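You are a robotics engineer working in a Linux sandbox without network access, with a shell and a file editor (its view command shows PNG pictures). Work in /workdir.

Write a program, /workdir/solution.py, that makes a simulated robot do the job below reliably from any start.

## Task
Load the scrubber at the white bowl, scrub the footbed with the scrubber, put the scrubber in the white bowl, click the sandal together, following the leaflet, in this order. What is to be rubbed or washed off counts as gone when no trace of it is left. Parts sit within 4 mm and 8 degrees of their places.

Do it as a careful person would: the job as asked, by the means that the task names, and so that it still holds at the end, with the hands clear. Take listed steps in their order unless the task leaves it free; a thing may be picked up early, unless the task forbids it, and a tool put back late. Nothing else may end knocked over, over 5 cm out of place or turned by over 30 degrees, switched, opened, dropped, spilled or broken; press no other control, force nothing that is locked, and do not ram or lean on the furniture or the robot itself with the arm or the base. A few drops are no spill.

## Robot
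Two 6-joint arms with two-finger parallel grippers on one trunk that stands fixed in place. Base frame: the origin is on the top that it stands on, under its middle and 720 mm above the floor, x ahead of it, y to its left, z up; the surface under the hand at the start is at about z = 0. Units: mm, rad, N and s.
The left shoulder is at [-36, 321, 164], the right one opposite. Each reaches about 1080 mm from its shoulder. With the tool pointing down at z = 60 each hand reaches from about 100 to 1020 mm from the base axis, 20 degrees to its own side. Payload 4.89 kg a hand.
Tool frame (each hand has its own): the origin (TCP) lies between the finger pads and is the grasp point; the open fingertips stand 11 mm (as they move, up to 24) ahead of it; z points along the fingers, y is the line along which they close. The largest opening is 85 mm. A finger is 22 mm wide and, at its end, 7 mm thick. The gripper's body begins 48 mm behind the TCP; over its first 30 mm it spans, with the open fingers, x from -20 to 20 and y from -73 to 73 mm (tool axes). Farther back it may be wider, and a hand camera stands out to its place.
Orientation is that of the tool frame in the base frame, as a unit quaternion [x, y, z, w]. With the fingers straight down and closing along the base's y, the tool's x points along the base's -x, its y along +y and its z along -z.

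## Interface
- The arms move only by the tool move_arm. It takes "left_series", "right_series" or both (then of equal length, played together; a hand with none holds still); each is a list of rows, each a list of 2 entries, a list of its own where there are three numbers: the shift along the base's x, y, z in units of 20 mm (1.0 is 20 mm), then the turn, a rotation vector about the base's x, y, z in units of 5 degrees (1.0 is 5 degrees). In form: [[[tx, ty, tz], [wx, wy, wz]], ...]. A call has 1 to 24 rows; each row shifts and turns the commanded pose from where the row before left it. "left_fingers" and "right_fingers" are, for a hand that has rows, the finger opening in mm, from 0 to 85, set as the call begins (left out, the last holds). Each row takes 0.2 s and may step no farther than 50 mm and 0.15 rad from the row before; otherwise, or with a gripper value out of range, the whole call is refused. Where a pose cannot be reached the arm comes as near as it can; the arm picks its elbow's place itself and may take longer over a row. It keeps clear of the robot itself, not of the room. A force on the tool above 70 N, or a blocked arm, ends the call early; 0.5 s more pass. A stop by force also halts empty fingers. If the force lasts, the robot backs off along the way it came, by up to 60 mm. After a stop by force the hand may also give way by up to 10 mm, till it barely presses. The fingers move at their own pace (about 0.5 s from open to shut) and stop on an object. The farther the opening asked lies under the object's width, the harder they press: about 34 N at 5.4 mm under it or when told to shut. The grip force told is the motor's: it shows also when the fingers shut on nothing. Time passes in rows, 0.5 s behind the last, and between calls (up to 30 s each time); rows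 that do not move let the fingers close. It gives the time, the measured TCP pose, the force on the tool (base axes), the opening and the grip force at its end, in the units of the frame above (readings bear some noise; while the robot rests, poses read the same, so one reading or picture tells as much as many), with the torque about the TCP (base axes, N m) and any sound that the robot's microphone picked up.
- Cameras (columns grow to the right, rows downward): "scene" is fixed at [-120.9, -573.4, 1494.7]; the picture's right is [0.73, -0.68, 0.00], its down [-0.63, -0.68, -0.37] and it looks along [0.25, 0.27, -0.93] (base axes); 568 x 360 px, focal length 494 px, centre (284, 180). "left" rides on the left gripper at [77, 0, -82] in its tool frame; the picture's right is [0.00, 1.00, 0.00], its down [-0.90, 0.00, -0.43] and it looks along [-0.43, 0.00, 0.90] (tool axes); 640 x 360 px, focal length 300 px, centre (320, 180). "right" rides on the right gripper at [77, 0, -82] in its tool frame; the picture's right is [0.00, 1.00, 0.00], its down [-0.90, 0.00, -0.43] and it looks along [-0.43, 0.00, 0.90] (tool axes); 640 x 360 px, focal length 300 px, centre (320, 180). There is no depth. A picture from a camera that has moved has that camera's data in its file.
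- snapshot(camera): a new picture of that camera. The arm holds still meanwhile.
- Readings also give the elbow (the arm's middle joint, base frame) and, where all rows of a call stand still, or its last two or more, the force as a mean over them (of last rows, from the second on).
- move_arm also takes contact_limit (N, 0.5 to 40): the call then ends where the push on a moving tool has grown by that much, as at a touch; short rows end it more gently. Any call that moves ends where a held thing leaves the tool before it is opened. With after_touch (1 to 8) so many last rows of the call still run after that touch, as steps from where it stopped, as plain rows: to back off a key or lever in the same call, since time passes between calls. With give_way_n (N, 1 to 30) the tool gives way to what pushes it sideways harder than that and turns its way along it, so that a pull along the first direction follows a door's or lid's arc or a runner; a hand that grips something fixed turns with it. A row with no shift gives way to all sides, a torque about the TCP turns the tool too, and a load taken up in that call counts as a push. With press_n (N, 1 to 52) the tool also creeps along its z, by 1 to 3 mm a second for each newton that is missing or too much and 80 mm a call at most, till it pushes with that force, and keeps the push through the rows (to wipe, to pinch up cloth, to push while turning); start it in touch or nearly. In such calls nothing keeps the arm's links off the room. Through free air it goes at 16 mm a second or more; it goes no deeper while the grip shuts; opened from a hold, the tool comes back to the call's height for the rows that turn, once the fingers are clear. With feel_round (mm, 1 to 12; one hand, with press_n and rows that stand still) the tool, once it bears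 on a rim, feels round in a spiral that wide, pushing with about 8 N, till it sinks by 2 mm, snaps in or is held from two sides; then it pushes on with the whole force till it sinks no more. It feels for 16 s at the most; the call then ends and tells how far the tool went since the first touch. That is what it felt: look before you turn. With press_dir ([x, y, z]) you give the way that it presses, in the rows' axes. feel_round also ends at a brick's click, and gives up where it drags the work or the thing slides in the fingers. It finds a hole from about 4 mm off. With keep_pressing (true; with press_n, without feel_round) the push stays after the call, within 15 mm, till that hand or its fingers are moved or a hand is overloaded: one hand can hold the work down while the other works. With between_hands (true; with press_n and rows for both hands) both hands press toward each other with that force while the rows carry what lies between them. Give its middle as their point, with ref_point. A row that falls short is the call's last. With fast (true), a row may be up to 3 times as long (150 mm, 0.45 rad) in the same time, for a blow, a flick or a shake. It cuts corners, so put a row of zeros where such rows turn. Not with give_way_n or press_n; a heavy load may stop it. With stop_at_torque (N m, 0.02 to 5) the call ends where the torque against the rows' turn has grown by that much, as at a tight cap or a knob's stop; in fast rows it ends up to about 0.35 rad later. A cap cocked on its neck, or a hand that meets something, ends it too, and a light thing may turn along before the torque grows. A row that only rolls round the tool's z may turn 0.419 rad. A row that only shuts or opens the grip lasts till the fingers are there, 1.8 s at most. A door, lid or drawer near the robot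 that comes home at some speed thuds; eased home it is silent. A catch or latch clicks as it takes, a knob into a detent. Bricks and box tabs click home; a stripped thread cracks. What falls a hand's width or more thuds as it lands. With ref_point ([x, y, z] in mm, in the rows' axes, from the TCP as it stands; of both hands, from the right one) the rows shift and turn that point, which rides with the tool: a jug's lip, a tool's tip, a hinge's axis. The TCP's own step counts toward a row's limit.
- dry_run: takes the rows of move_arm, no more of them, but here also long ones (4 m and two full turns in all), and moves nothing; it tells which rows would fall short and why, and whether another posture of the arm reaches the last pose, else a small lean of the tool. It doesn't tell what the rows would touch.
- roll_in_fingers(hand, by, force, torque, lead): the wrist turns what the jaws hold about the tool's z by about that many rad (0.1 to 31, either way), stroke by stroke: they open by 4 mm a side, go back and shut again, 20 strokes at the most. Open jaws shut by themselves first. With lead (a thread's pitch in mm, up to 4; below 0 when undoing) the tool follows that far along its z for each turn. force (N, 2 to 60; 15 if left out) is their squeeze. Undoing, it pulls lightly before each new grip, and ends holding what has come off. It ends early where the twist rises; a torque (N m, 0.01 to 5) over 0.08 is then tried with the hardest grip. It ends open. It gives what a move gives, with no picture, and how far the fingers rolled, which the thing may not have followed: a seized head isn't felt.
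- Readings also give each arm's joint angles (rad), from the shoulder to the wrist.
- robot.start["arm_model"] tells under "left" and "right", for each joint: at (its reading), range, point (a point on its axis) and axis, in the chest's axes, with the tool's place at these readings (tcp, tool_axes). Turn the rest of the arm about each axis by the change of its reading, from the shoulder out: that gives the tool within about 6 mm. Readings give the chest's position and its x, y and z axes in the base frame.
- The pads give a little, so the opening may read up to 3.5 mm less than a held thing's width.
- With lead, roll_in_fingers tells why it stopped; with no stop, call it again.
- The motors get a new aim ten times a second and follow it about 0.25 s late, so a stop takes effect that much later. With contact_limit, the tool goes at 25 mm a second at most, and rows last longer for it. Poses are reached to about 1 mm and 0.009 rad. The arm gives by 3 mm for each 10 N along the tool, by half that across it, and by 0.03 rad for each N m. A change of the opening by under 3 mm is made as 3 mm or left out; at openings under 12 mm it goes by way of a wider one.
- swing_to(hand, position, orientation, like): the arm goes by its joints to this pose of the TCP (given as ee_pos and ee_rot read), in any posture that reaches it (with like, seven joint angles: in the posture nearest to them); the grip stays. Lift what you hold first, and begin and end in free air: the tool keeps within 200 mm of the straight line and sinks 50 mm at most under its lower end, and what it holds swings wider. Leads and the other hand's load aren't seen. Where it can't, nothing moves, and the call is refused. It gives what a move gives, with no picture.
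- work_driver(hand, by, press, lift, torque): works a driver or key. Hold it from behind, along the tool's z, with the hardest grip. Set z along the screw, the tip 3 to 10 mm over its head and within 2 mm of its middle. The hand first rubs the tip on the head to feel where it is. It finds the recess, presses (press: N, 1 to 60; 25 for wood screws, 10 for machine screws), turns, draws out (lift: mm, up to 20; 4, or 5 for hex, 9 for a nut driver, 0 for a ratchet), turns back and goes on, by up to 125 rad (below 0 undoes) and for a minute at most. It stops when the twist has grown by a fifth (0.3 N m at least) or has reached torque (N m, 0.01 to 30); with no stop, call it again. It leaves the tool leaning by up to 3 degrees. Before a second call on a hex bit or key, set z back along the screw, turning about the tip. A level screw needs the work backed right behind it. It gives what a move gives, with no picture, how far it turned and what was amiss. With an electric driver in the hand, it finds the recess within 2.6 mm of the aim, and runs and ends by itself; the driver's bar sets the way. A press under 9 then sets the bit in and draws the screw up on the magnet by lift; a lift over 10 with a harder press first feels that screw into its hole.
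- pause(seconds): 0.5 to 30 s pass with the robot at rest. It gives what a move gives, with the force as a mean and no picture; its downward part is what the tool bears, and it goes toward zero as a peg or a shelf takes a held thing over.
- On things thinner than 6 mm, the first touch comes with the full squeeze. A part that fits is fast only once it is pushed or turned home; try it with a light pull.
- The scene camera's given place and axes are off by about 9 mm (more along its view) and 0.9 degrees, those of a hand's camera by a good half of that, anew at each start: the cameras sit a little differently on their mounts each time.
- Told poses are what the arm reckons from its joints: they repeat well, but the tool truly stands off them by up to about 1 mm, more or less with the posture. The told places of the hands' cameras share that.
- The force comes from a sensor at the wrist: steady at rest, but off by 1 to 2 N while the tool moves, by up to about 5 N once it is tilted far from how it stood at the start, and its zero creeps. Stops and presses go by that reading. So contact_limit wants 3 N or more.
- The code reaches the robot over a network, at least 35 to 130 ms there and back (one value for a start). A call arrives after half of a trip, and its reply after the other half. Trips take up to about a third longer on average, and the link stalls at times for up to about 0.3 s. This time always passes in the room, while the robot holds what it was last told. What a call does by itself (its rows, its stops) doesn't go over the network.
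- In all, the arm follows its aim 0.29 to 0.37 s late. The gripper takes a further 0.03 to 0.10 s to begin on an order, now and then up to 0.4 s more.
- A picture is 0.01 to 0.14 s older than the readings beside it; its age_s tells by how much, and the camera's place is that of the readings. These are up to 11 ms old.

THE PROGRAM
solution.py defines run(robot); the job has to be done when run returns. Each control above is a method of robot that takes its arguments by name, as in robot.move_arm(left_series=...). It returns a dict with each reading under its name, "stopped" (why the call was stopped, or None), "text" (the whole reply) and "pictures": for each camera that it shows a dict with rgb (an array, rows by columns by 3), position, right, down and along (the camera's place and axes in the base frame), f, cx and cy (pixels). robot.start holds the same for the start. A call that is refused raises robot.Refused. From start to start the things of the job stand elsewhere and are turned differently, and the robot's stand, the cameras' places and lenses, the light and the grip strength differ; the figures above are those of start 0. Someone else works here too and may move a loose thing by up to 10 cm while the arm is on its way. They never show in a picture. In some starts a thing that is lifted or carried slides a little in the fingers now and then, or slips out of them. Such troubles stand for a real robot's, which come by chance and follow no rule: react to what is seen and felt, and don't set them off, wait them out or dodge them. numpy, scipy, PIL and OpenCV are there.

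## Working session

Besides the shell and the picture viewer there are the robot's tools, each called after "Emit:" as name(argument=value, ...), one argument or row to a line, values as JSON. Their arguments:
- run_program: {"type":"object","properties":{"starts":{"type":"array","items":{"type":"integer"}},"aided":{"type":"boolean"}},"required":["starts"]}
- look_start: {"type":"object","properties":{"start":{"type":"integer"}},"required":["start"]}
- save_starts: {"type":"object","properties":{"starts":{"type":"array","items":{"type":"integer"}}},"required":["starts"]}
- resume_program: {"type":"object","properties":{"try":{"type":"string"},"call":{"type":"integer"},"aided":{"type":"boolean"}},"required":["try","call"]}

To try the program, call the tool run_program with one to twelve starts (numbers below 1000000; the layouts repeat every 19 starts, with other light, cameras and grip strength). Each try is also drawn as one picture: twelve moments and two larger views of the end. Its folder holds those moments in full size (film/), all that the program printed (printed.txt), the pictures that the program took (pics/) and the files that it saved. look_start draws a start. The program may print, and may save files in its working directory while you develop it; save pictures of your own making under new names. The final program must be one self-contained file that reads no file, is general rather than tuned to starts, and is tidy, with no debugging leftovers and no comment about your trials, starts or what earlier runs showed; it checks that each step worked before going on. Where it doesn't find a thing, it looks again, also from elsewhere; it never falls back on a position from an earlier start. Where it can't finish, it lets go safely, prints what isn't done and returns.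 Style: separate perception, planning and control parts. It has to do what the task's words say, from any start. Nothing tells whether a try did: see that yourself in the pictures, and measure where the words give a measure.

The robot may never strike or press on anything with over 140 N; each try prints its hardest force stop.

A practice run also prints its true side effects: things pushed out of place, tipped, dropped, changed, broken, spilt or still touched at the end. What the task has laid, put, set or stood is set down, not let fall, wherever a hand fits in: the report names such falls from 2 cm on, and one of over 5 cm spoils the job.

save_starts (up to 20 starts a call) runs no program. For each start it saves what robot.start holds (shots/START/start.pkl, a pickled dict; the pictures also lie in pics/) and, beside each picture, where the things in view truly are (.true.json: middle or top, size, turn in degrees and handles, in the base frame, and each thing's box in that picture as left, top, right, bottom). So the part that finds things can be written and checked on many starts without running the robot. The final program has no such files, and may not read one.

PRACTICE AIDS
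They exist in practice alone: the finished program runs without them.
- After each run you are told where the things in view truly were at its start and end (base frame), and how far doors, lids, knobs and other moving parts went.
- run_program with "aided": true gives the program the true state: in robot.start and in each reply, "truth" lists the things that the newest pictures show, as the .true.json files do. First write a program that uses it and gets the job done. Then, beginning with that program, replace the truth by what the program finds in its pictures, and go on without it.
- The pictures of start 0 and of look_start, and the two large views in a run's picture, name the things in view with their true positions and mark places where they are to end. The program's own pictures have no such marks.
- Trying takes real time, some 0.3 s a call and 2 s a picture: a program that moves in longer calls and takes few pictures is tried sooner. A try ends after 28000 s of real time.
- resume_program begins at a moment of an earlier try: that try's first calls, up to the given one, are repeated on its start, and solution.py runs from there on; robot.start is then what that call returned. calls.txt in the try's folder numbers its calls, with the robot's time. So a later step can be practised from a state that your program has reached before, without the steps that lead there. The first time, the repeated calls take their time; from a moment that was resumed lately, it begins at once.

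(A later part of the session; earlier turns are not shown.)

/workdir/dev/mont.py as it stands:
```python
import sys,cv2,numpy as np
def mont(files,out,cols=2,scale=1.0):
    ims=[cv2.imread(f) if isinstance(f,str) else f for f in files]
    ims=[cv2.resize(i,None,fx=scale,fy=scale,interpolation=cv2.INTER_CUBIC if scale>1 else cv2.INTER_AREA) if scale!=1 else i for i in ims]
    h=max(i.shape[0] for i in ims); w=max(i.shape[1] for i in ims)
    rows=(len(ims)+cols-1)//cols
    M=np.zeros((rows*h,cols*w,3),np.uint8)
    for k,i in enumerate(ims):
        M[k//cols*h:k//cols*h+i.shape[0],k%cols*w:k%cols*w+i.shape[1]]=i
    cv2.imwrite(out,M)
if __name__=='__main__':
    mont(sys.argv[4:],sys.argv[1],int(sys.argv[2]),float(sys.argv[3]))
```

```bash
cd /workdir && cat src/c_perception.py
```

```text
# ======================================================================================
# Perception
# ======================================================================================


def ramp(values, zero, one):
    return np.clip((values - zero) / (one - zero), 0, 1)


def sample(image, pixels):
    """The image at an array of (column, row) places with two leading axes."""
    pixels = pixels.astype(np.float32)
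    return cv2.remap(image, pixels[..., 0], pixels[..., 1], cv2.INTER_LINEAR, borderMode=cv2.BORDER_REPLICATE)


class Camera:
    """What is learnt about a hand's camera: how it sits on its mount and how it shows grey."""

    def __init__(self):
        self.correction, self.grey = np.eye(4), np.full(3, 125.0)


class View:
    """One picture of a hand's camera, with the place that it was taken from."""

    def __init__(self, camera, picture, opening):
        axes = Rotation.from_matrix(np.array([picture[key] for key in ("right", "down", "along")]).T)
        self.camera, self.opening, self.rgb = camera, opening, picture["rgb"]
        self.told = pose_of(axes.as_matrix(), picture["position"])
        self.tool = self.told @ inverse(MOUNT)
        self.focal, self.centre = picture["f"], np.array([picture["cx"], picture["cy"]]) - 0.5
        self.held = None
        self.cache = {}

    @property
    def pose(self):
        return self.told @ self.camera.correction

    def from_tool(self, tool=np.eye(4)):
        """The same picture in a world that has the tool at the given pose."""
        view = copy.copy(self)
        view.told, view.tool, view.held = tool @ MOUNT, tool, None
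        return view

    def project(self, points):
        local = carry(inverse(self.pose), points)
        return self.focal * local[..., :2] / np.maximum(local[..., 2:], 5.0) + self.centre

    def rays(self, pixels):
        flat = (pixels - self.centre) / self.focal
        return unit(np.concatenate([flat, np.ones_like(flat[..., :1])], -1) @ self.pose[:3, :3].T)

    def cover(self, pieces, pose, margin=0):
        """The mask of the pixels that the pieces fill."""
        mask = np.zeros(self.rgb.shape[:2], np.uint8)
        for piece in pieces:
            corners = np.clip(self.project(carry(pose, piece)), -2000, 2000)
            cv2.fillConvexPoly(mask, cv2.convexHull(np.round(corners * 8).astype(np.int32)), 1, shift=3)
        return cv2.dilate(mask, np.ones((2 * margin + 1,) * 2, np.uint8))

    def clear(self, hiding=()):
        """The mask of the pixels that neither the hand, its load nor the given things hide."""
        if "hand" not in self.cache:
            boxes = hand_boxes(self.opening)[:8]
            self.cache["hand"] = self.cover([box(*ends.T) for ends in boxes], self.tool, 2)
        hidden = self.cache["hand"].copy()
        for thing, pose in hiding:
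            hidden |= self.cover(thing.body.pieces, pose, 2)
        if self.held:
            hidden |= self.cover(self.held[0].body.pieces, self.tool @ self.held[1], 5)
        hidden[:2] = hidden[-2:] = hidden[:, :2] = hidden[:, -2:] = 1
        return 1 - hidden

    @property
    def colour(self):
        """The picture in units of the table's grey."""
        return cv2.GaussianBlur(self.rgb / self.camera.grey, (0, 0), 0.6).astype(np.float32)

    def look(self, name):
        """How much each pixel looks like the named material, from 0 to 1."""
        if name not in self.cache:
            self.cache[name] = material(self.colour, name).astype(np.float32)
        return self.cache[name]


def material(colour, name):
    red, green, blue = cv2.split(colour)
    light = (red + green + blue) / 3
    warm = (red - blue) / (3 * light + 0.16)
    leafy = (green - (red + blue) / 2) / (3 * light + 0.16)
    plain = ramp(np.hypot(warm, leafy), 0.13, 0.04)
    return {
        "dark": lambda: np.maximum(plain * ramp(light, 0.9, 0.4), ramp(light, 0.42, 0.25)),
        "shade": lambda: ramp(light, 1.6, 0.4),
        "hole": lambda: ramp(light / cv2.dilate(light + 0.05, np.ones((9, 9))), 0.95, 0.5),
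        "pale": lambda: plain * (ramp(light, 0.3, 0.6) + ramp(light, 0.6, 1.2)) / 2,
        "white": lambda: ramp(np.hypot(warm, leafy), 0.16, 0.08) * ramp(light, 0.7, 1.6),
        "cream": lambda: ramp(warm, 0.008, 0.028) * ramp(warm, 0.11, 0.08) * ramp(np.abs(leafy), 0.05, 0.03),
        "green": lambda: ramp(leafy, 0.04, 0.17) * ramp(warm, 0.2, 0.1),
        "blue": lambda: ramp(warm, -0.06, -0.24),
        "orange": lambda: ramp(warm, 0.2, 0.36) * ramp(np.abs(leafy + 0.01), 0.11, 0.06),
        "red": lambda: ramp(leafy, -0.06, -0.14),
        "yellow": lambda: ramp(warm, 0.2, 0.33) * ramp(leafy, 0.02, 0.07),
    }[name]()


def outline(view, shape, pose, clear, spacing=3.0):
    """Points on the shape's visible outline: their places in space and picture, and their normals."""
    corners = carry(pose, shape.corners)
    if shape.front is not None and unit(view.pose[:3, 3] - corners[0]) @ pose[:3, :3] @ shape.front < 0.25:
        return np.zeros((0, 3)), np.zeros((0, 2)), np.zeros((0, 2))
    flat = view.project(corners)
    hulls = [cv2.convexHull(piece, returnPoints=False)[:, 0] + first
             for first, piece in zip(np.r_[0, shape.splits], np.split(flat.astype(np.float32), shape.splits))]
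    starts, ends = np.concatenate(hulls), np.concatenate([np.roll(hull, -1) for hull in hulls])
    sides = flat[ends] - flat[starts]
    lengths, outward = np.linalg.norm(sides, axis=1) + 1e-9, unit(sides) @ [[0, -1], [1, 0]]
    passed = np.cumsum(lengths)
    at = np.arange(spacing / 2, passed[-1], max(spacing, passed[-1] / 1500))
    side = np.searchsorted(passed, at)
    rest = ((passed[side] - at) / lengths[side])[:, None]
    points = corners[starts[side]] * rest + corners[ends[side]] * (1 - rest)
    pixels, normals = view.project(points), outward[side]
    beyond = (pixels + 0.1 * normals) @ outward.T - (flat[starts] * outward).sum(axis=1)
    beyond = np.maximum.reduceat(beyond, np.cumsum([0] + [len(hull) for hull in hulls[:-1]]), axis=1)
    keep = (beyond.min(axis=1) > 0) & (pick(clear, pixels) == 1)
    return points[keep], pixels[keep], normals[keep]


def pick(image, pixels):
    """The image at the nearest whole pixels; the border stands for all that lies outside."""
    whole = (pixels + 0.5).astype(int)
    return image[np.clip(whole[..., 1], 0, image.shape[0] - 1), np.clip(whole[..., 0], 0, image.shape[1] - 1)]


def find_edges(view, look, pixels, normals, reach):
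    """For each point, the way along its normal to the material's edge, and how plain that edge is."""
    if "colour" not in view.cache:
        view.cache["colour"] = view.colour
    steps = np.arange(-reach - 2, reach + 2.01, 0.5)
    lines = pixels[:, None] + steps[:, None] * normals[:, None]
    aside = (normals @ [[0, 1], [-1, 0]])[:, None]
    colour = sum(sample(view.cache["colour"], lines + k * aside) for k in (-1, 0, 1)) / 3
    likeness = sample(view.look(look), lines)
    change = colour[:, 2:] - colour[:, :-2]
    slope = np.linalg.norm(change - 0.5 * change.mean(axis=2, keepdims=True), axis=2)
    before, middle, after = slope[:, 2:-4], slope[:, 3:-3], slope[:, 4:-2]
    contrast = np.clip(likeness[:, :-8] - likeness[:, 8:], 0, 1)
    sharp = np.clip(likeness[:, 3:-5] - likeness[:, 5:-3], 0, 1)
    score = (middle >= np.maximum(before, after)) * np.sqrt(middle * contrast * sharp)
    best = (score * np.exp(-0.7 * (steps[4:-4] / reach) ** 2)).argmax(axis=1)
    chosen = np.arange(len(best)), best
    bend = np.minimum(before[chosen] - 2 * middle[chosen] + after[chosen], -1e-6)
    offsets = steps[4:-4][best] + 0.25 * np.clip((before[chosen] - after[chosen]) / bend, -1, 1)
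    return offsets, ramp(contrast[chosen], 0.08, 0.3) * ramp(middle[chosen], 0.008, 0.03) * (score[chosen] > 0)


Fit = collections.namedtuple("Fit", "pose support seen squash", defaults=[0.0])
LOOSE, FLAT = (20, 20, 10, 20, 20, 20), (20, 20, 2, 0.02, 0.02, 20)


def refine(shapes, sights, start, leeway=LOOSE, reaches=(6, 4, 3, 2, 2, 2), squash=None):
    """Moves a pose till the shapes' outlines lie on the edges in the (view, clear mask) sights.

    The leeway says how far the pose may be from the start, in shifts and turns along the world's
    axes. Where a squash is given (the share by which jaws narrow the thing along the world's y),
    it is fitted too. The support of the result is the share of the outline with an edge under it.
    """
    pose, stiffness = start, 1 / np.r_[leeway, 1e-6 if squash is None else 0.05] ** 2
    centre = shapes[0].corners.mean(axis=0)
    start_pivot = start @ shift(centre)
    squash = start_squash = squash or 0.0
    support = seen = 0
    for reach in reaches:
        pivot = pose @ shift(centre)
        rows, misses, weights, tally = [], [], [], collections.defaultdict(list)
        for (view, clear), shape in itertools.product(sights, shapes):
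            points, pixels, normals = outline(view, shape, np.diag((1, 1 - squash, 1, 1)) @ pose, clear)
            if shape.weight == 0 or len(points) == 0:
                continue
            offsets, plainness = find_edges(view, shape.look, pixels, normals, reach)
            depth = carry(inverse(view.pose), points)[:, 2:]
            pull = np.c_[normals * view.focal, -(normals * (pixels - view.centre)).sum(axis=1)] / depth
            pull = pull @ view.pose[:3, :3].T
            rows.append(np.c_[pull, np.radians(np.cross(points - pivot[:3, 3], pull)), -pull[:, 1] * points[:, 1]])
            misses.append(offsets)
            weights.append(plainness * shape.weight)
            tally[shape].append(plainness * ramp(np.abs(offsets), 1.8, 0.8))
        if not rows:
            return Fit(pose, 0.0, 0, squash)
        rows, misses, weights = np.vstack(rows), np.concatenate(misses), np.concatenate(weights)
        drift = np.r_[pivot[:3, 3] - start_pivot[:3, 3], rotation_between(start_pivot, pivot), squash - start_squash]
        step = np.zeros(7)
        for _ in range(4):
            trust = weights / (1 + ((misses - rows @ step) / (0.3 * reach)) ** 2)
            step = np.linalg.solve(rows.T * trust @ rows + np.diag(stiffness),
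                                   rows.T * trust @ misses - stiffness * drift)
        pose, squash = nudged(pivot, step[:6]) @ shift(-centre), squash + step[6]
        hits = [np.concatenate(parts) for parts in tally.values()]
        support = np.average([part.mean() for part in hits], weights=[len(part) ** 0.5 for part in hits])
        seen = sum(len(part) for part in hits)
    return Fit(pose, support, seen, squash)


def sweep(shapes, sights, pose, offsets):
    """A coarse score of the pose for each of many level shifts."""
    total, count = np.zeros(len(offsets)), np.full(len(offsets), 15.0)
    for (view, clear), shape in itertools.product(sights, shapes):
        points, pixels, normals = outline(view, shape, pose, np.ones_like(clear), 7.0)
        if shape.weight == 0 or len(points) == 0:
            continue
        middle = points.mean(axis=0)
        moved = pixels + (view.project(middle + offsets) - view.project(middle))[:, None]
        likeness, visible = view.look(shape.look), pick(clear, moved)
        contrast = pick(likeness, moved - 2.5 * normals) - pick(likeness, moved + 3.0 * normals)
        total += (contrast * visible).sum(axis=1)
        count += visible.sum(axis=1)
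    return total / count


def grid(xs, ys, z=0.0):
    return np.stack([*np.meshgrid(xs, ys, indexing="ij"), np.full((len(xs), len(ys)), z)], -1)


def likely_poses(thing, shapes, sights, area, rests, floor):
    """Rough poses at which the shapes, seen from above, stand out in the area ((x from, to), (y from, to))."""
    cell, found = 3.0, []
    half = int(thing.radius / cell) + 7
    cells = grid(*[np.arange(low - half * cell, high + half * cell, cell) for low, high in area])
    for rest in rests:
        shown = [shape for shape in shapes if shape.weight and (shape.front is None or rest[2, :3] @ shape.front > 0.5)]
        shares, sizes = [], [(stencil(shape, rest, half, cell) > 0).sum() ** 0.75 for shape in shown]
        for shape in shown:
            total, seen = np.zeros(cells.shape[:2]), np.zeros(cells.shape[:2])
            level = cells + (floor + carry(rest, shape.corners)[:, 2].mean()) * Z
            for view, clear in sights:
                pixels = view.project(level)
                total += pick(view.look(shape.look), pixels) * pick(clear, pixels)
                seen += pick(clear, pixels)
            shares.append((total / (seen + 0.3)).astype(np.float32))
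        upright = rest[2, 2] > 0.5
        whole = 1 if upright and thing.round else 180 if upright and len(thing.alike) > 1 else 360
        yaws = np.arange(0, whole, min(15, 500 // thing.radius))
        scores = np.array([np.average([cv2.filter2D(share, -1, stencil(shape, turn(Z, yaw) @ rest, half, cell))
                                       for shape, share in zip(shown, shares)], axis=0, weights=sizes)
                           for yaw in yaws])
        peaks = scores == maximum_filter(scores, (3, 5, 5), mode=("wrap", "nearest", "nearest"))
        peaks[:, :half] = peaks[:, -half:] = peaks[:, :, :half] = peaks[:, :, -half:] = False
        places = np.argwhere(peaks & (scores > 0.04))
        for k, i, j in places[np.argsort(-scores[tuple(places.T)])[:int(10 + thing.radius / 2)]]:
            found.append(shift(cells[i, j] + floor * Z) @ turn(Z, yaws[k]) @ rest)
    return found


def stencil(shape, pose, half, cell):
    """A filter that weighs the shape's footprint against the band around it."""
    inside = np.zeros((2 * half + 1,) * 2, np.uint8)
    for piece in shape.pieces:
        corners = carry(pose, piece)[:, 1::-1] / cell + half
        cv2.fillConvexPoly(inside, cv2.convexHull(np.round(corners * 8).astype(np.int32)), 1, shift=3)
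    band = cv2.dilate(inside, disc(5)) - inside
    return (inside / inside.sum() - band / band.sum()).astype(np.float32)


def best_sights(sights, thing, pose, count):
    """The sights that show most of the thing."""
    points = carry(pose, thing.skin[::max(1, len(thing.skin) // 60)])
    shares = [pick(clear, view.project(points)).mean() for view, clear in sights]
    return [sights[k] for k in np.argsort(shares)[::-1][:count] if shares[k] > 0.15]


def best_fit(thing, shapes, sights, guesses, leeway=LOOSE):
    """Sorts rough poses by a quick score, refines the better ones and returns the best fit."""
    steps = np.arange(-7.5, 7.6, 2.5)
    offsets, scored = grid(steps, steps).reshape(-1, 3), []
    for pose in guesses:
        near = best_sights(sights, thing, pose, 6)
        scores = sweep(shapes, near[:4], pose, offsets)
        scored.append((scores.max(), shift(offsets[scores.argmax()]) @ pose, near))
    scored.sort(key=lambda entry: -entry[0])
    fits = [refine(shapes, near, pose, leeway, (8, 6, 4, 4, 3, 2, 2)) for _, pose, near in scored[:5]]
    return max(fits, key=lambda fit: fit.support * fit.seen / (fit.seen + 20), default=Fit(np.eye(4), 0.0, 0))


# --- Calibration of a hand's camera ---------------------------------------------------


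def table_grey(views):
    """The colour in which the pictures show what is grey."""
    pixels = np.vstack([view.rgb[:210:4, ::4].reshape(-1, 3) for view in views]).astype(float)
    pixels = pixels[(pixels.min(axis=1) > 50) & (pixels.max(axis=1) < 235)]
    tint = np.ones(3)
    for tolerance in (0.3, 0.15, 0.08):
        balanced = pixels / tint
        grey = pixels[np.ptp(balanced, axis=1) < tolerance * balanced.max(axis=1)]
        tint = np.median(grey / grey.mean(axis=1, keepdims=True), axis=0)
    return tint * np.median(grey.mean(axis=1))


def common_points(views):
    """Rows of (view, other view, column, row, other column, other row) that show the same spot."""
    sift, features, rows = cv2.SIFT_create(contrastThreshold=0.02), [], []
    for view in views:
        keys, looks = sift.detectAndCompute(cv2.cvtColor(view.rgb, cv2.COLOR_RGB2GRAY), view.clear())
        features.append((np.array([key.pt for key in keys]) - 0.25, looks))
    for i, j in itertools.combinations(range(len(views)), 2):
        if min(len(features[i][0]), len(features[j][0])) > 2:
            rows += [(i, j, *features[i][0][best.queryIdx], *features[j][0][best.trainIdx])
                     for best, second in cv2.BFMatcher().knnMatch(features[i][1], features[j][1], k=2)
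                     if best.distance < 0.72 * second.distance]
    rows = np.array(rows).reshape(-1, 6)
    return rows[np.linalg.norm(rows[:, 2:4] - rows[:, 4:], axis=1) > 5]


def sight_lines(views, pairs):
    """Origins and directions of the two sight lines of each pair."""
    poses, lines = np.array([view.pose for view in views]), []
    for which, pixels in ((pairs[:, 0], pairs[:, 2:4]), (pairs[:, 1], pairs[:, 4:])):
        flat = np.c_[(pixels - views[0].centre) / views[0].focal, np.ones(len(pairs))]
        own = poses[which.astype(int)]
        lines += [own[:, :3, 3], unit(np.einsum("nij,nj->ni", own[:, :3, :3], flat))]
    return lines


def skew(views, pairs):
    """By how many pixels the sight lines of each pair miss each other."""
    start, ray, other_start, other_ray = sight_lines(views, pairs)
    base = other_start - start
    scale = np.hypot(*[np.linalg.norm(np.cross(line, base), axis=1) for line in (ray, other_ray)])
    return views[0].focal * (np.cross(ray, other_ray) * base).sum(axis=1) / (scale + 1e-6)


def calibrate(camera, views):
    """Fits the camera's seat on its mount to views with open fingers; returns the spots that it saw.

    Spots seen from several places give its turn; the hand's own fingers then give its place.
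    """
    camera.grey = table_grey(views)
    pairs = common_points(views)
    pairs = pairs[np.abs(skew(views, pairs)) < 20]
    pads = finger_pads(FULL_OPENING)
    fingers = []

    def misses(step):
        camera.correction = nudged(np.eye(4), step)
        on_fingers = [((view.project(points) - edges) * normals).sum(axis=1) * trust
                      for view, points, edges, normals, trust in fingers]
        return np.concatenate([skew(views, pairs), *on_fingers, step * (0.02, 0.02, 0.02, 0.1, 0.1, 0.1)])

    step = np.zeros(6)
    for reach in (0, 0, 6, 3, 2):
        fingers = []
        for view in views if reach else ():
            own = view.from_tool()
            points, pixels, normals = outline(own, pads, np.eye(4), np.ones(view.rgb.shape[:2], np.uint8))
            free = (points[:, 2] > 6) | ((points[:, 0] < 0) & (points[:, 2] > -22))
            points, pixels, normals = points[free], pixels[free], normals[free]
            offsets, plainness = find_edges(own, pads.look, pixels, normals, reach)
            fingers.append((own, points, pixels + offsets[:, None] * normals, normals, 0.5 * plainness))
        step = least_squares(misses, step, loss="cauchy", f_scale=0.5 if step.any() else 2.0).x
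    misses(step)
    for view in views:
        view.cache.clear()
    return meeting_points(views, pairs[np.abs(skew(views, pairs)) < 0.5])


def meeting_points(views, pairs):
    start, ray, other_start, other_ray = sight_lines(views, pairs)
    across = np.cross(ray, other_ray)
    spread = (across ** 2).sum(axis=1)
    distance = (np.cross(other_start - start, other_ray) * across).sum(axis=1) / (spread + 1e-9)
    return (start + distance[:, None] * ray)[(spread > 0.01) & (distance > 80)]


# --- What stands in the way -----------------------------------------------------------


def standing_clutter(spots):
    """Points on what stands up from the table: clusters of spots, and a leaning sheet among them."""
    spots = spots[(spots[:, 2] > 35) & (spots[:, 2] < 300)]
    if len(spots) < 3:
        return np.zeros((0, 3))
    chance, sheet = np.random.default_rng(0), np.zeros((0, 3))
    for a, b, c in spots[chance.integers(len(spots), size=(600, 3))]:
        normal = unit(np.cross(b - a, c - a))
        on_it = spots[np.abs((spots - a) @ normal) < 2.5]
        if 0.2 < abs(normal[2]) < 0.75 and len(on_it) > len(sheet):
            sheet = on_it
    crowded = spots[np.array([len(near) for near in KDTree(spots).query_ball_point(spots, 8.0)]) >= 4]
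    if len(sheet) < 20:
        return crowded
    middle = sheet.mean(axis=0)
    normal = np.linalg.svd(sheet - middle, full_matrices=False)[2][2]
    across = unit(np.cross(Z, normal))
    upward = np.cross(normal, across)
    low, high = np.percentile((sheet - middle) @ across, (2, 98))
    face = grid(np.arange(low - 110, high + 110, 8.0), np.arange(-300, 300, 8.0)).reshape(-1, 3)
    face = middle + face[:, :1] * across + face[:, 1:2] * upward
    return np.vstack([crowded, face[(face[:, 2] > 0) & (face[:, 2] < 250)]])


# --- The things and their places ------------------------------------------------------

WORK_AREA = ((150, 520), (-680, 400))
RESTING = (4, 4, 0.7, 1, 1, 3)
LEVEL = (4, 4, 0.7, 0.02, 0.02, 3)
UNMOVED = (0.03,) * 6
IN_HAND, SLID = (1.5, 1, 3, 1, 1, 1), (0.01, 0.01, 3, 0.01, 0.01, 0.01)


def upright(thing, pose):
    """Of the poses that look alike, the one with the top most nearly up."""
    return max((pose @ spin for spin in thing.alike), key=lambda alike: round(alike[2, 2], 2))


def tilt_of(pose):
    return angle_between(pose[:3, 2], Z)


class Scene:
    """Where the things are believed to be, kept up to date from pictures."""

    def __init__(self):
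        self.poses, self.fallen, self.mounted, self.clutter = {}, {}, [], np.zeros((0, 3))

    def shapes(self, thing):
        covered = [SEATS[part][1] for part in self.mounted]
        shapes = [thing.body] + [mark for mark in thing.marks if mark not in covered]
        stud_shows = thing is SOLE and WIDE_STRAP in self.mounted and BUCKLE not in self.mounted
        return shapes + [SEATED_STUD] * stud_shows

    def sights(self, thing, views, others=()):
        """The views with masks that leave out what covers the thing, and the other things named."""
        if thing is FOOTBED:
            others = [part for part in self.mounted if part in STRAPS]
        hiding = [(other, self.poses[other]) for other in others if other in self.poses and other is not thing]
        return [(view, view.clear(hiding)) for view in views]

    def place(self, thing, pose):
        if thing is SOLE:
            for part in self.mounted:
                self.poses[part] = pose @ inverse(self.poses[SOLE]) @ self.poses[part]
        self.poses[thing] = upright(thing, pose)
        self.fallen.pop(thing, None)

    def lose(self, thing, pose):
        """Notes that a thing has fallen from the pose."""
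        self.fallen[thing] = pose
        self.poses.pop(thing, None)

    def find(self, thing, views, area=WORK_AREA):
        """Searches the area for the thing, first standing as usual and then in its other rests."""
        shapes, is_large = self.shapes(thing), thing in (SOLE, BOWL, CUP)
        others = (SOLE, *STRAPS) if thing in STRAPS else ()
        sights, unmasked = self.sights(thing, views, others), self.sights(thing, views)
        floor = TABLE_TOP if is_large or thing is SCRUBBER else 2 * BOARD_TOP if thing is FOOTBED else BOARD_TOP - 2
        fits = []
        for rest in thing.rests:
            guesses = likely_poses(thing, shapes, sights, area, [rest], floor)
            if thing in self.fallen and not fits:
                guesses += [at_height(self.fallen[thing], z) for z in (0, 8, 16, 22, 33)]
            fits.append(best_fit(thing, shapes, unmasked, guesses, FLAT if is_large else LOOSE))
            if is_clear(fits[-1], 0.7):
                break
        best = max(fits, key=lambda fit: fit.support * (fit.seen > 30))
        if is_clear(best, 0.52):
            self.place(thing, best.pose)
        return is_clear(best, 0.52)

    def follow(self, thing, views, leeway=RESTING, support=0.5):
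        """Corrects the thing's pose from new views; fails if it is no longer about there."""
        shapes, sights = self.shapes(thing), self.sights(thing, views)
        fit = refine(shapes, sights, self.poses[thing], leeway)
        if leeway is RESTING and np.radians(tilt_of(fit.pose)) * thing.radius < 2:
            fit = refine(shapes, sights, pose_of(swing(fit.pose[:3, 2], Z) @ fit.pose, fit.pose[:3, 3]), LEVEL, (3, 2, 2))
        if is_clear(fit, support):
            self.place(thing, fit.pose)
        return is_clear(fit, support)

    def obstacles(self, *without):
        return np.vstack([self.clutter] + [carry(pose, thing.skin) for thing, pose in self.poses.items()
                                           if thing not in without])


def misfit(thing, pose, goal):
    """How far a thing is from a goal, and by how much it is turned, as far as that matters."""
    away = np.linalg.norm(carry(pose, thing.middle) - carry(goal, thing.middle))
    if thing.round:
        return away, min(angle_between((pose @ alike)[:3, 2], goal[:3, 2]) for alike in thing.alike)
    return away, min(gap(pose @ alike, goal)[1] for alike in thing.alike)


def shows_in_bowl(view, bowl):
    """Whether the scrubber's handle shows within the bowl, seen from above."""
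    room = view.cover([prism(circle(BOWL_RADIUS - 5), BOWL_FLOOR, 90)], bowl) * view.clear()
    return (view.look(SCRUBBER.body.look) * room).sum() > 0.02 * max(room.sum(), 2000)


def is_clear(fit, support):
    return fit.support >= support and fit.seen >= 25


def fit_in_hand(thing, view, guess, squash):
    """The pose of a held thing in the tool frame.

    Of the straps and the footbed too little shows to better the grasp's own precision, so only
    their sliding downward is followed unless they plainly sit otherwise.
    """
    tool = turn(Y, np.degrees(np.arctan2(guess[0, 2], -guess[2, 2])))
    own, start, shapes = view.from_tool(tool), tool @ guess, [thing.body] + thing.marks
    sights, trusted = [(own, own.clear())], thing in (FOOTBED, *STRAPS)
    fit = max((refine(shapes, sights, shift(0, 0, drop) @ start, SLID if trusted else IN_HAND, squash=narrowing)
               for drop in (0, 4) for narrowing in {0.0, squash}), key=lambda fit: fit.support)
    if fit.support < (0.35 if trusted else 0.6):
        grasp = tool @ shift(0, 0, 15)
        for x, z, swivel in itertools.product((-8, 0, 8), (0, 7), (-12, 0, 12)):
            moved = shift(x, 0, z) @ grasp @ turn(Y, swivel) @ inverse(grasp) @ start
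            other = refine(shapes, sights, moved, IN_HAND, (8, 6, 4, 3, 2, 2), squash)
            if other.support > max(fit.support + 0.1, 0.8 if trusted else 0.5) and other.seen > 0.6 * fit.seen:
                fit = other
    return fit._replace(pose=inverse(tool) @ fit.pose)


# --- Dirt -----------------------------------------------------------------------------

DIRT_CONTRAST = 0.04


def dirt_spots(views, pose):
    """The square millimetres of the footbed that are darker than their surroundings in every view of them."""
    cells = grid(np.arange(-120.0, 121), np.arange(-45.0, 46), FOOTBED_TOP)
    face = np.zeros(cells.shape[:2], np.uint8)
    cv2.fillPoly(face, [np.round(np.array(FOOTBED_KNOTS)[:, ::-1] + (45, 120)).astype(np.int32)], 1)
    face = cv2.erode(face, disc(4))
    dirty, seen = np.ones_like(face), np.zeros_like(face)
    for view in views:
        pixels = view.project(carry(pose, cells))
        shown = face * pick(view.clear(), pixels)
        light = sample(view.colour.mean(axis=2), pixels) * shown
        plain = cv2.morphologyEx(light, cv2.MORPH_CLOSE, np.ones((5, 1)))
        plain = cv2.GaussianBlur(plain * shown, (0, 0), 1.0) / (cv2.GaussianBlur(shown * 1.0, (0, 0), 1.0) + 1e-6) * shown
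        around = -cv2.dilate(-cv2.dilate(plain, disc(9)) - 9.0 * (1 - shown), disc(9))
        dirty &= (plain < (1 - DIRT_CONTRAST) * around) | (shown == 0)
        seen |= shown
    return cells[(dirty & seen) == 1], seen.sum() / face.sum()


def disc(radius):
    return cv2.getStructuringElement(cv2.MORPH_ELLIPSE, (2 * radius + 1,) * 2)
```

```bash
cd /workdir && cat src/d_planning.py src/e_control.py; cat dev/rep.py dev/data.py
```

```text
# ======================================================================================
# Planning
# ======================================================================================

WRIST_BACK, WRIST_LINK, WRIST_ASIDE, ARM_LENGTH, WRIST_RADIUS = 242.0, 100.0, 127.0, 813.0, 62.0
ROW_SHIFT, ROW_TURN = 42.0, 8.0
BOX_MARGINS = np.array([0, 0, 0.5, 0.5, 2, 2, 4, 4, 4, 4, 6, 5, 5])
NO_WAY = np.inf


class Reach:
    """The geometry of one arm: which tool poses suit it, and smooth ways between them."""

    def __init__(self, base, sign):
        self.base, self.sign = np.asarray(base, float), sign

    def wrist(self, position, direction):
        """The wrist's centre, the normal of the arm's plane and the axis of the last but one joint."""
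        centre = position - WRIST_BACK * direction
        out = centre - self.base
        aside = np.degrees(np.arcsin(min(1.0, WRIST_ASIDE / np.hypot(out[0], out[1]))))
        normal = turn(Z, bearing(out) + self.sign * aside)[:3, 1]
        return centre, normal, unit(np.cross(direction, normal))

    def joints(self, pose):
        centre, normal, axis = self.wrist(pose[:3, 3], pose[:3, 2])
        bend = centre - WRIST_LINK * axis
        return np.array([centre, bend, bend + self.sign * WRIST_ASIDE * normal])

    def roll(self, pose):
        """The angle of the last joint: zero with the camera toward the arm's base."""
        axis = self.wrist(pose[:3, 3], pose[:3, 2])[2]
        return np.degrees(np.arctan2(pose[:3, 1] @ axis, -pose[:3, 0] @ axis))

    def pose(self, position, direction, roll):
        axis = self.wrist(position, direction)[2]
        return pose_of(np.c_[-axis, np.cross(axis, direction), direction], position) @ turn(Z, roll)

    def strain(self, pose):
        """A cost for the arm's posture at this pose."""
        centre, normal, _ = self.wrist(pose[:3, 3], pose[:3, 2])
        roll, out = abs(self.roll(pose)), np.linalg.norm((pose[:3, 3] - self.base)[:2])
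        if (roll > 168 or abs(normal @ pose[:3, 2]) > 0.93 or np.linalg.norm((centre - self.base)[:2]) < 150
                or np.linalg.norm(self.joints(pose)[2] - self.base) > ARM_LENGTH - 7):
            return NO_WAY
        return roll / 200 + max(0, roll - 140) / 15 + tilt_of(pose @ DOWN) / 30 + max(0, 265 - out) / 30

    def within(self, pose):
        """The pose, drawn toward the arm's base if the arm is too short for it."""
        for _ in range(5):
            out = self.joints(pose)[2] - self.base
            pose = shift(-max(0.0, np.linalg.norm(out) - ARM_LENGTH) * unit(out * (1, 1, 0))) @ pose
        return pose

    def between(self, start, end):
        """Poses that swing round the arm's base from one pose to the other, without the first."""
        def spread(pose):
            out = pose[:3, 3] - self.base
            lean = rotation_between(np.eye(4), swing(-Z, pose[:3, 2]))
            return np.r_[np.hypot(out[0], out[1]), bearing(out), out[2], self.roll(pose), lean]

        def poses(count):
            return [self.pose(self.base + turn(Z, around)[:3, :3] @ (out, 0, up),
                              -nudged(np.eye(4), np.r_[0, 0, 0, lean])[:3, 2], roll)
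                    for out, around, up, roll, *lean in np.linspace(spread(start), spread(end), count + 1)]

        rough = poses(12)
        far, turned = 12 * np.max([gap(a, b) for a, b in zip(rough, rough[1:])], axis=0)
        return poses(int(max(far / ROW_SHIFT, turned / ROW_TURN)) + 1)[1:]


def straight(start, end, step=ROW_SHIFT):
    far, turned = gap(start, end)
    count = int(max(far / step, turned / ROW_TURN)) + 1
    whole = np.r_[end[:3, 3] - start[:3, 3], rotation_between(start, end)]
    return [nudged(start, whole * k / count) for k in range(1, count + 1)]


def lowest(pose, opening, load=None):
    """The height of the lowest point of the hand and of the points of its load."""
    boxes = hand_boxes(opening)
    heights = np.minimum(boxes[:, 0] * pose[2, :3], boxes[:, 1] * pose[2, :3]).sum(axis=1) + pose[2, 3]
    return min((heights - BOX_MARGINS).min(), NO_WAY if load is None else carry(pose, load)[:, 2].min())


def hand_clearance(pose, opening, obstacles):
    """How far the hand stays from the table and the points, up to 25 mm."""
    local = carry(inverse(pose), obstacles)
    near = local[(np.abs(local[:, :2]) < (130, 110)).all(axis=1) & (local[:, 2] < 50)][:, None]
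    boxes = hand_boxes(opening)
    distances = np.maximum(boxes[:, 0] - near, near - boxes[:, 1]).max(axis=2) - BOX_MARGINS
    return min(distances.min(initial=25), lowest(pose, opening))


def clearance(reach, pose, opening, obstacles):
    """The same for the hand and the wrist together."""
    joints = reach.joints(pose)
    high = obstacles[obstacles[:, 2] > joints[:, 2].min() - WRIST_RADIUS - 25]
    to_wrist = np.linalg.norm(high[:, None] - joints, axis=2) - WRIST_RADIUS
    return min(hand_clearance(pose, opening, obstacles), to_wrist.min(initial=25), joints[:, 2].min() - WRIST_RADIUS - 20)


def route(reach, start, end, opening, obstacles, load=None, least_height=0.0):
    """The lowest clear way up, across and down from one pose to another."""
    if max(gap(start, end)) < 3:
        return [end]
    tall = obstacles[obstacles[:, 2] > 45]
    tree = KDTree(tall)

    def is_free(pose):
        return (lowest(pose, opening, load) > 62 and clearance(reach, pose, opening, tall) > 10
                and (load is None or tree.query(carry(pose, load), distance_upper_bound=15)[0].min() > 14))

    for height in np.arange(max(least_height, min(start[2, 3], end[2, 3])), 520, 15.0).tolist() + [520.0]:
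        first, last = (at_height(pose, max(height, pose[2, 3])) for pose in (start, end))
        across = reach.between(first, last)
        if all(is_free(pose) for pose in [first] + across):
            break
    way = straight(start, first) + across + straight(last, end)
    return [pose for before, pose in zip([start] + way, way) if max(gap(before, pose)) > 0.01] or [end]


def viewpoint(target, distance, yaw, slant):
    """The tool pose whose camera looks at the target, slanted from straight down toward the fingers."""
    hand = hand_pose((0, 0, 0), yaw, 25.45 - slant)
    camera = hand @ MOUNT
    return pose_of(hand, np.asarray(target) - distance * camera[:3, 2] - camera[:3, 3])


def stood_back(tool, back, height):
    """The tool pose raised and moved toward its camera's side, for a view of what it is to work on."""
    return shift(back * unit(tool[:3, 0] * (1, 1, 0)) + height * Z) @ tool


def viewpoints(reach, target, distance, obstacles, aside=0.0):
    """Clear poses that look at the target from different sides, or past a load in the hand."""
    facing = bearing(target - reach.base)
    for turned, slant in ((0, 20), (75, 20), (-75, 20), (0, 0), (125, 15), (-125, 15), (50, 40), (-50, 40)):
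        pose = viewpoint(target, distance, facing + turned, slant) @ shift(0, np.copysign(aside, turned), 0)
        if reach.strain(pose) < NO_WAY and clearance(reach, pose, FULL_OPENING, obstacles) > 12:
            yield pose


# --- Grips ----------------------------------------------------------------------------

Grip = dataclasses.make_dataclass("Grip", ["tool", "width", "slack", "cost", "squash"], eq=False)
Transfer = collections.namedtuple("Transfer", "cost grip pose approach goal")
APPROACH = 70.0
SPARE_TABLE = ((210, 300), (-230, 130))


def grips(frame, width, leans, cost=0.0, squash=0.0):
    """Grips whose fingertips meet at the frame's origin and close along its y, with wide or narrow jaws."""
    return [Grip(frame @ hand_pose((0, 0, 9 * abs(np.sin(np.radians(lean)))), yaw, lean)
                 @ shift(0, 0, -fingertip(width)), width, min(slack, FULL_OPENING - width),
                 cost + abs(lean) / 20 + (slack < 10), squash)
            for lean in leans for yaw in (0, 180) for slack in (16, 8)]


def leg_grips(strap, y, z, slope, thickness):
    """Grips on a leg of a lying strap that can also stand it on its feet."""
    found = []
    for spin, side, depth, lean in itertools.product(strap.alike, (1, -1), (14, 10), (58, 48)):
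        frame = spin @ shift(side * (strap.width / 2 - depth), y, z) @ turn(X, slope) @ turn(Y, side * lean)
        found += grips(frame, thickness, (0,), (depth < 14) + (lean < 58))
    return found


def across_x(z):
    return shift(0, 0, z) @ turn(Z, 90)


SLIGHT, STEEP = (0, 10, -10, 20, -20), (0, 20, -20, 45, -45)

# Grips that can bring a thing to its goal, and further ones that can only lay it ready for those.
FINAL_GRIPS = {
    GREEN_PAD: grips(across_x(2.5), 34, SLIGHT),
    ORANGE_PAD: grips(across_x(2.5), 38, SLIGHT),
    BLUE_PAD: grips(across_x(2.5), 38, SLIGHT),
    FOOTBED: grips(shift(-34, 0, 2.8), 52, (0, 15, -15, 25, -25, 35, -35), squash=0.13),
    NARROW_STRAP: grips(across_x(28), 28, (0,), 0.0, 0.14) + grips(across_x(28), 28, (12, -12), 1.0, 0.14),
    WIDE_STRAP: grips(across_x(41), 42, (0,), 0.0, 0.12) + grips(across_x(41), 42, (12, -12), 1.0, 0.12),
    BUCKLE: grips(across_x(2.2), 32, SLIGHT) + grips(shift(0, 0, 2.2), 30, SLIGHT, 0.3),
    SCRUBBER: [grip for lean in (-30, -40, 30, 40) for grip in
               grips(shift(0, 0, 68) @ turn(Y, lean) @ shift(0, 0, -20), 24.6, (0,), abs(lean) / 20 + (lean > 0))[:1]],
}
HELPING_GRIPS = {
    GREEN_PAD: grips(across_x(2.5), 34, STEEP) + grips(shift(0, 0, 2.5), 54, STEEP),
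    ORANGE_PAD: grips(across_x(2.5), 38, STEEP) + grips(shift(0, 0, 2.5), 30, STEEP),
    BLUE_PAD: grips(across_x(2.5), 38, STEEP),
    FOOTBED: FINAL_GRIPS[FOOTBED],
    NARROW_STRAP: FINAL_GRIPS[NARROW_STRAP] + leg_grips(NARROW_STRAP, 49.0, 14, 6, 9.5),
    WIDE_STRAP: FINAL_GRIPS[WIDE_STRAP] + leg_grips(WIDE_STRAP, 42.2, 16, 2, 9.5),
    BUCKLE: [grip for face in (np.eye(4), shift(0, 0, 10) @ FLIP) for grip in
             grips(face @ across_x(2.2), 32, STEEP) + grips(face @ shift(0, 0, 2.2), 30, STEEP)],
    SCRUBBER: [grip for lean in (0, 30, 55, -55) for grip in
               grips(shift(0, 0, 68) @ turn(Y, lean) @ shift(0, 0, -8), 24.6, (0,), abs(lean) / 30)],
}


def variants(thing, pose):
    """The poses that the thing has just as well."""
    spins = [turn(Z, yaw) for yaw in range(0, 360, 15)] if thing.round else [np.eye(4)]
    return [pose @ alike @ spin for alike in thing.alike for spin in spins
            if not (thing.round and alike[0, 0] < 0)]


def crowding(reach, tool, approach, openings, obstacles):
    """A cost for how tight it is at the tool pose and on the way to it."""
    room = min(clearance(reach, tool, opening, obstacles) for opening in openings)
    for back in (8, 20, 40, APPROACH):
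        if room > 0.3:
            room = min(room, clearance(reach, shift(back * approach) @ tool, openings[0], obstacles))
    return NO_WAY if room <= 0.3 else max(0.0, 2.2 - room)


def transfers(reach, thing, pose, options, goals, here, there):
    """Ways to take the thing and bring it to one of the (cost, pose) goals, the cheapest first.

    The points here and there are what is in the way at the two ends.
    """
    skin, found = carry(pose, thing.skin), []
    here = here[np.linalg.norm(here - pose[:3, 3], axis=1) < 420]
    for grip in options:
        openings, picks = (grip.width + grip.slack, grip.width), []
        for variant in variants(thing, pose):
            tool = variant @ grip.tool
            if tool[2, 2] < -0.6:
                picks.append((reach.strain(tool), variant, tool))
        taken = []
        for strain, variant, tool in sorted(picks, key=lambda entry: entry[0]):
            approach = unit(-tool[:3, 2] + (variant[:3, 2] if variant[2, 2] > 0.8 else Z))
            if strain < NO_WAY and len(taken) < 5 and clearance(reach, tool, openings[0], skin) > 0.3:
                cost = strain + crowding(reach, tool, approach, openings, here)
                taken += [(cost, variant, approach)] * int(cost < NO_WAY)
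        if not taken:
            continue
        puts = sorted(((cost + reach.strain(goal @ grip.tool), k) for k, (cost, goal) in enumerate(goals)))
        given = []
        for cost, k in puts[:60]:
            if cost < NO_WAY and len(given) < 3:
                cost += crowding(reach, goals[k][1] @ grip.tool, Z, (grip.width + 8, grip.width), there)
                given += [(cost, goals[k][1])] * int(cost < NO_WAY)
        found += [Transfer(grip.cost + take + give, grip, variant, approach, goal)
                  for take, variant, approach in taken for give, goal in given]
    return sorted(found, key=lambda transfer: transfer.cost)


def free_places(thing, board, obstacles, rests):
    """Goals on the board or the table from which the thing can be taken again, with a cost for little room."""
    outline_points, grip, goals = thing.skin[::len(thing.skin) // 150 + 1], FINAL_GRIPS[thing][0], []
    on_board = carry(board, grid(np.arange(-120, 121, 24), np.arange(-84, 101, 24), BOARD_TOP).reshape(-1, 3))
    on_table = grid(*[np.arange(low, high + 1, 30) for low, high in SPARE_TABLE]).reshape(-1, 3)
    for spots, extra in ((on_board, 0.0), (on_table, 0.5)):
        standing = obstacles[obstacles[:, 2] > spots[0, 2] + 3]
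        tree, few = KDTree(standing[:, :2]), standing[::3]
        for spot, yaw, rest in itertools.product(spots, range(0, 360, 30), rests):
            goal = shift(spot) @ turn(Z, yaw) @ rest
            points = carry(goal, outline_points)
            if spot[2] > 0 and (np.abs(carry(inverse(board), points)[:, :2]) > BOARD_HALF - 5).any():
                continue
            room = tree.query(points[:, :2], distance_upper_bound=40)[0].min()
            if room > 12 and (rest[2, 2] < 0.5 or hand_clearance(goal @ grip.tool, grip.width + grip.slack, few) > 2):
                goals.append((extra + max(0.0, 35 - room) / 8, goal))
    return goals


# --- Scrubbing ------------------------------------------------------------------------

SCRUB_END, SCRUB_SIDE, SCRUB_ADVANCE = 99.0, 14.0, 4.5


def strokes(start, end):
    """Points on the footbed for crosswise strokes that advance from one x to another."""
    count = int(abs(end - start) / SCRUB_ADVANCE) + 1
    xs = np.r_[[start] * 4, np.linspace(start, end, 2 * count + 1), [end] * 4]
    return [(x, SCRUB_SIDE * (0, 1, 0, -1)[k % 4], FOOTBED_TOP) for k, x in enumerate(xs)]


# ======================================================================================
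# Control
# ======================================================================================

SQUEEZE, LEAST_HOLD = 7.5, 1.8
GIVE_PER_NEWTON = 0.3


class Setback(Exception):
    """A step did not work; it can be tried again."""


class OutOfReach(Setback):
    """The arm fell short of a pose."""


class Dropped(Setback):
    """A thing has left the fingers at a pose."""

    def __init__(self, thing, pose):
        super().__init__(f"the {thing.name} slipped out of the fingers")
        self.thing, self.pose = thing, pose


class Unfinished(Exception):
    """A step keeps failing."""


def rows_through(start, poses):
    return [[((b[:3, 3] - a[:3, 3]) / 20).tolist(), (rotation_between(a, b) / 5).tolist()]
            for a, b in zip([start] + poses, poses)]


def blend(a, b, share):
    return nudged(a, share * np.r_[b[:3, 3] - a[:3, 3], rotation_between(a, b)])


class Arm:
    """One arm with its hand and camera."""

    def __init__(self, robot, side):
        self.robot, self.side, self.camera = robot, side, Camera()
        base = np.add(robot.start["chest position"], robot.start["arm_model"][side]["point"][0])
        self.reach = Reach(base, 1 if side == "left" else -1)
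        self.load = self.grip = self.in_hand = None
        self.snapped = False
        self.offset = np.zeros(6)
        self.take_readings(robot.start)
        self.pose = self.reading

    def take_readings(self, reply):
        self.reading = pose_of(Rotation.from_quat(reply[self.side + "_ee_rot"]).as_matrix(), reply[self.side + "_ee_pos"])
        self.opening, self.squeeze = reply[self.side + "_grip_width"], reply[self.side + "_gripper_force"]
        self.force = np.array(reply[self.side + "_contact_force"])

    def call(self, poses, fingers=None, **options):
        """Plays up to 24 rows; returns why the call was stopped, if it was."""
        options[self.side + "_series"] = rows_through(self.pose, poses)
        if fingers is not None:
            options[self.side + "_fingers"] = float(np.clip(fingers, 0, FULL_OPENING))
        try:
            reply = self.robot.move_arm(**options)
        except self.robot.Refused as refusal:
            raise Setback(f"a move was refused: {refusal}") from refusal
        self.take_readings(reply)
        self.snapped |= "snap" in reply["text"] or "click" in reply["text"]
        measured = nudged(self.reading, self.offset)
        arrived = not reply["stopped"] and "press_n" not in options and max(gap(measured, poses[-1])) < 1.5
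        self.pose = blend(poses[-1], measured, 0.3) if arrived else measured
        left = "left the tool" in (reply["stopped"] or "")
        if self.load and (self.squeeze < LEAST_HOLD or left):
            lost, self.load = self.load, None
            raise Dropped(lost, self.pose @ self.in_hand)
        return None if left else reply["stopped"]

    def move(self, poses, fingers=None, **options):
        """Follows the poses; returns whether a touch ended the move."""
        poses = [self.reach.within(pose) for pose in poses]
        poses = [step for a, b in zip([self.pose] + poses, poses) for step in straight(a, b, ROW_SHIFT + 4)]
        for first in range(0, len(poses), 24):
            part = poses[first:first + 24]
            stopped = self.call(part, fingers if first == 0 else None, **options)
            if stopped and "contact_limit" in options:
                return True
            if stopped:
                raise Setback(f"the {self.side} arm was stopped: {stopped}")
            if "press_n" not in options and max(gap(self.pose, part[-1])) > 6:
                raise OutOfReach(f"the {self.side} arm fell short")
        return False

    def line(self, end, step=ROW_SHIFT):
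        self.move(straight(self.pose, end, step))

    def feel(self, end, limit=4.0):
        """Goes slowly toward the pose; returns whether it touched something on the way."""
        return self.move(straight(self.pose, end, 5.0), contact_limit=limit)

    def press(self, force, rows=6):
        """Pushes down with the force and eases off again; returns the pose under the push."""
        idle = self.force[2]
        self.move([self.pose] * rows, press_n=force, press_dir=[0, 0, -1])
        reached = self.pose
        for _ in range(3):
            if self.force[2] - idle > 2:
                self.call(straight(self.pose, raised(self.pose, GIVE_PER_NEWTON * (self.force[2] - idle)), 3.0))
                self.pose = nudged(self.reading, self.offset)
        return reached

    def set_fingers(self, opening):
        self.move([self.pose] * 3, opening)

    def hold(self, thing, grip, pose):
        """Notes that the fingers have closed on a thing that was at the pose; they centre it."""
        in_hand = inverse(self.pose) @ pose
        self.in_hand = shift(0, inverse(grip.tool)[1, 3] - in_hand[1, 3], 0) @ in_hand
        self.load, self.grip = thing, grip

    def let_go(self):
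        opening, self.load = self.grip.width + 9, None
        self.set_fingers(opening)

    def swivel(self):
        """By how much the load has turned in the fingers."""
        return angle_between(self.in_hand[:3, 2], inverse(self.grip.tool)[:3, 2])

    def look(self):
        """Takes a picture; its place is also the best reading of the tool's pose."""
        self.move([self.pose])
        view = View(self.camera, self.robot.snapshot(camera=self.side)["pictures"][self.side], self.opening)
        self.offset = np.r_[view.tool[:3, 3] - self.reading[:3, 3], rotation_between(self.reading, view.tool)]
        self.pose = pose_of(view.tool, blend(self.pose, view.tool, 0.6)[:3, 3])
        view.held = self.load and (self.load, self.in_hand)
        return view

    def can_reach(self, pose):
        """Asks the robot whether the hand can come down to the pose."""
        above = at_height(pose, max(pose[2, 3], 200))
        start = at_height(self.pose, max(self.pose[2, 3], 200))
        way = self.reach.between(start, above)
        way = [start] + way[:-1][::len(way) // 18 + 1] + [above, blend(above, pose, 0.6)]
        way = [self.reach.within(step) for step in way] + [pose]
        reply = self.robot.dry_run(**{self.side + "_series": rows_through(self.pose, way)})
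        return "would fall short" not in reply["text"]
import pickle,sys,glob
sys.path.insert(0,'/workdir/dev')
import numpy as np
def load(n,s=None):
    d=sorted(glob.glob(f'/workdir/runs/{int(n):03d}_start{"*" if s is None else s}'))[0]
    return pickle.load(open(d+'/replies.pkl','rb'))
if __name__=='__main__':
    n,_,s=sys.argv[1].partition(':')
    st,log=load(n,s or None)
    for k in range(int(sys.argv[2]),min(len(log),int(sys.argv[3]))+1):
        name,kw,d=log[k-1]
        side='left' if 'left_series' in kw else 'right'
        if name=='move_arm':
            print(k,name,len(kw[side+'_series']),{a:b for a,b in kw.items() if 'series' not in a},d[side+'_ee_pos'],'F',d[side+'_contact_force'],'w',d[side+'_grip_width'],d[side+'_gripper_force'],d['stopped'])
        elif name=='dry_run': print(k,name,d['text'][:400])
        else: print(k,name)
def views(n,s=None):
    """all views of a recorded run, with calibrated cameras"""
    import lib
    st,log=load(n,s); cams={h:lib.Camera() for h in('left','right')}; W=[]; op={h:st[h+'_grip_width'] for h in cams}
    for k,(name,kw,d) in enumerate(log):
        if name=='snapshot':
            h=kw['camera']; v=lib.View(cams[h],d['pictures'][h],op[h]); v.hand=h; v.call=k+1; v.truth={t['name']:t for t in d.get('truth',[]) or []}; W.append(v)
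        elif 'left_grip_width' in d: op={h:d[h+'_grip_width'] for h in cams}
    import os
    f=f'/workdir/dev/cal_{n}_{s}.pkl'
    if not os.path.exists(f):
        for h in cams: lib.calibrate(cams[h],[w for w in W if w.hand==h][:7])
        pickle.dump({h:(c.correction,c.grey) for h,c in cams.items()},open(f,'wb'))
    for h,c in pickle.load(open(f,'rb')).items(): cams[h].correction,cams[h].grey=c
    return W
import pickle,sys,glob,time,os
sys.path.insert(0,'/workdir/dev')
from lib import *
from mont import mont
def load(s,recal=False):
    V=pickle.load(open(sorted(glob.glob(f'/workdir/runs/01[1-4]_start{s}/views.pkl'))[-1],'rb'))
    cams={h:Camera() for h in('left','right')}; W=[]
    for v in V:
        if v['tag']=='gripper': continue
        w=View(cams[v['hand']],v['pic'],v['opening']); w.tag=v['tag']; w.hand=v['hand']; W.append(w)
    f=f'/workdir/dev/cal_{s}.pkl'
    if recal or not os.path.exists(f):
        pts={h:calibrate(cams[h],[w for w in W if w.hand==h and w.tag=='survey']) for h in cams}
        pickle.dump({h:(cams[h].correction,cams[h].grey,pts[h]) for h in cams},open(f,'wb'))
    C=pickle.load(open(f,'rb'))
    for h in cams: cams[h].correction,cams[h].grey,cams[h].pts=C[h]
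    return W,V[-1]['truth'],cams
def draw(view,shapes,pose,clear=None,s=3,pad=12,reach=3,size=None):
    clear=view.clear() if clear is None else clear
    px=view.project(carry(pose,shapes[0].corners)); lo=np.maximum(px.min(0)-pad,0).astype(int); hi=np.minimum(px.max(0)+pad,[640,360]).astype(int)
    if (hi-lo).min()<5: return np.zeros((10,10,3),np.uint8)
    if size: s=min(size[0]/(hi-lo)[0],size[1]/(hi-lo)[1])
    im=cv2.resize((255*(view.rgb[lo[1]:hi[1],lo[0]:hi[0],::-1]/255)**.7).astype(np.uint8),None,fx=s,fy=s,interpolation=cv2.INTER_CUBIC)
    for sh in shapes:
        P,p,n=outline(view,sh,pose,clear)
        if not len(p): continue
        o,w=find_edges(view,sh.look,p,n,reach)
        for a,b,c,d in zip(p,n,o,w):
            q=lambda z:tuple(int(k) for k in ((z-lo+.5)*s-.5).round())
            if d>.3: cv2.line(im,q(a),q(a+b*c),(0,255,0),1)
            cv2.circle(im,q(a),1,(0,0,255) if d>.3 else (255,0,255),-1)
    return im
TN={GREEN_PAD:'green ball pad',ORANGE_PAD:'orange arch pad',BLUE_PAD:'blue heel pad',NARROW_STRAP:'narrow strap',WIDE_STRAP:'wide strap',BUCKLE:'silver buckle',FOOTBED:'footbed',SOLE:'black sandal sole',SCRUBBER:'scrubber',BOWL:'white bowl'}
```

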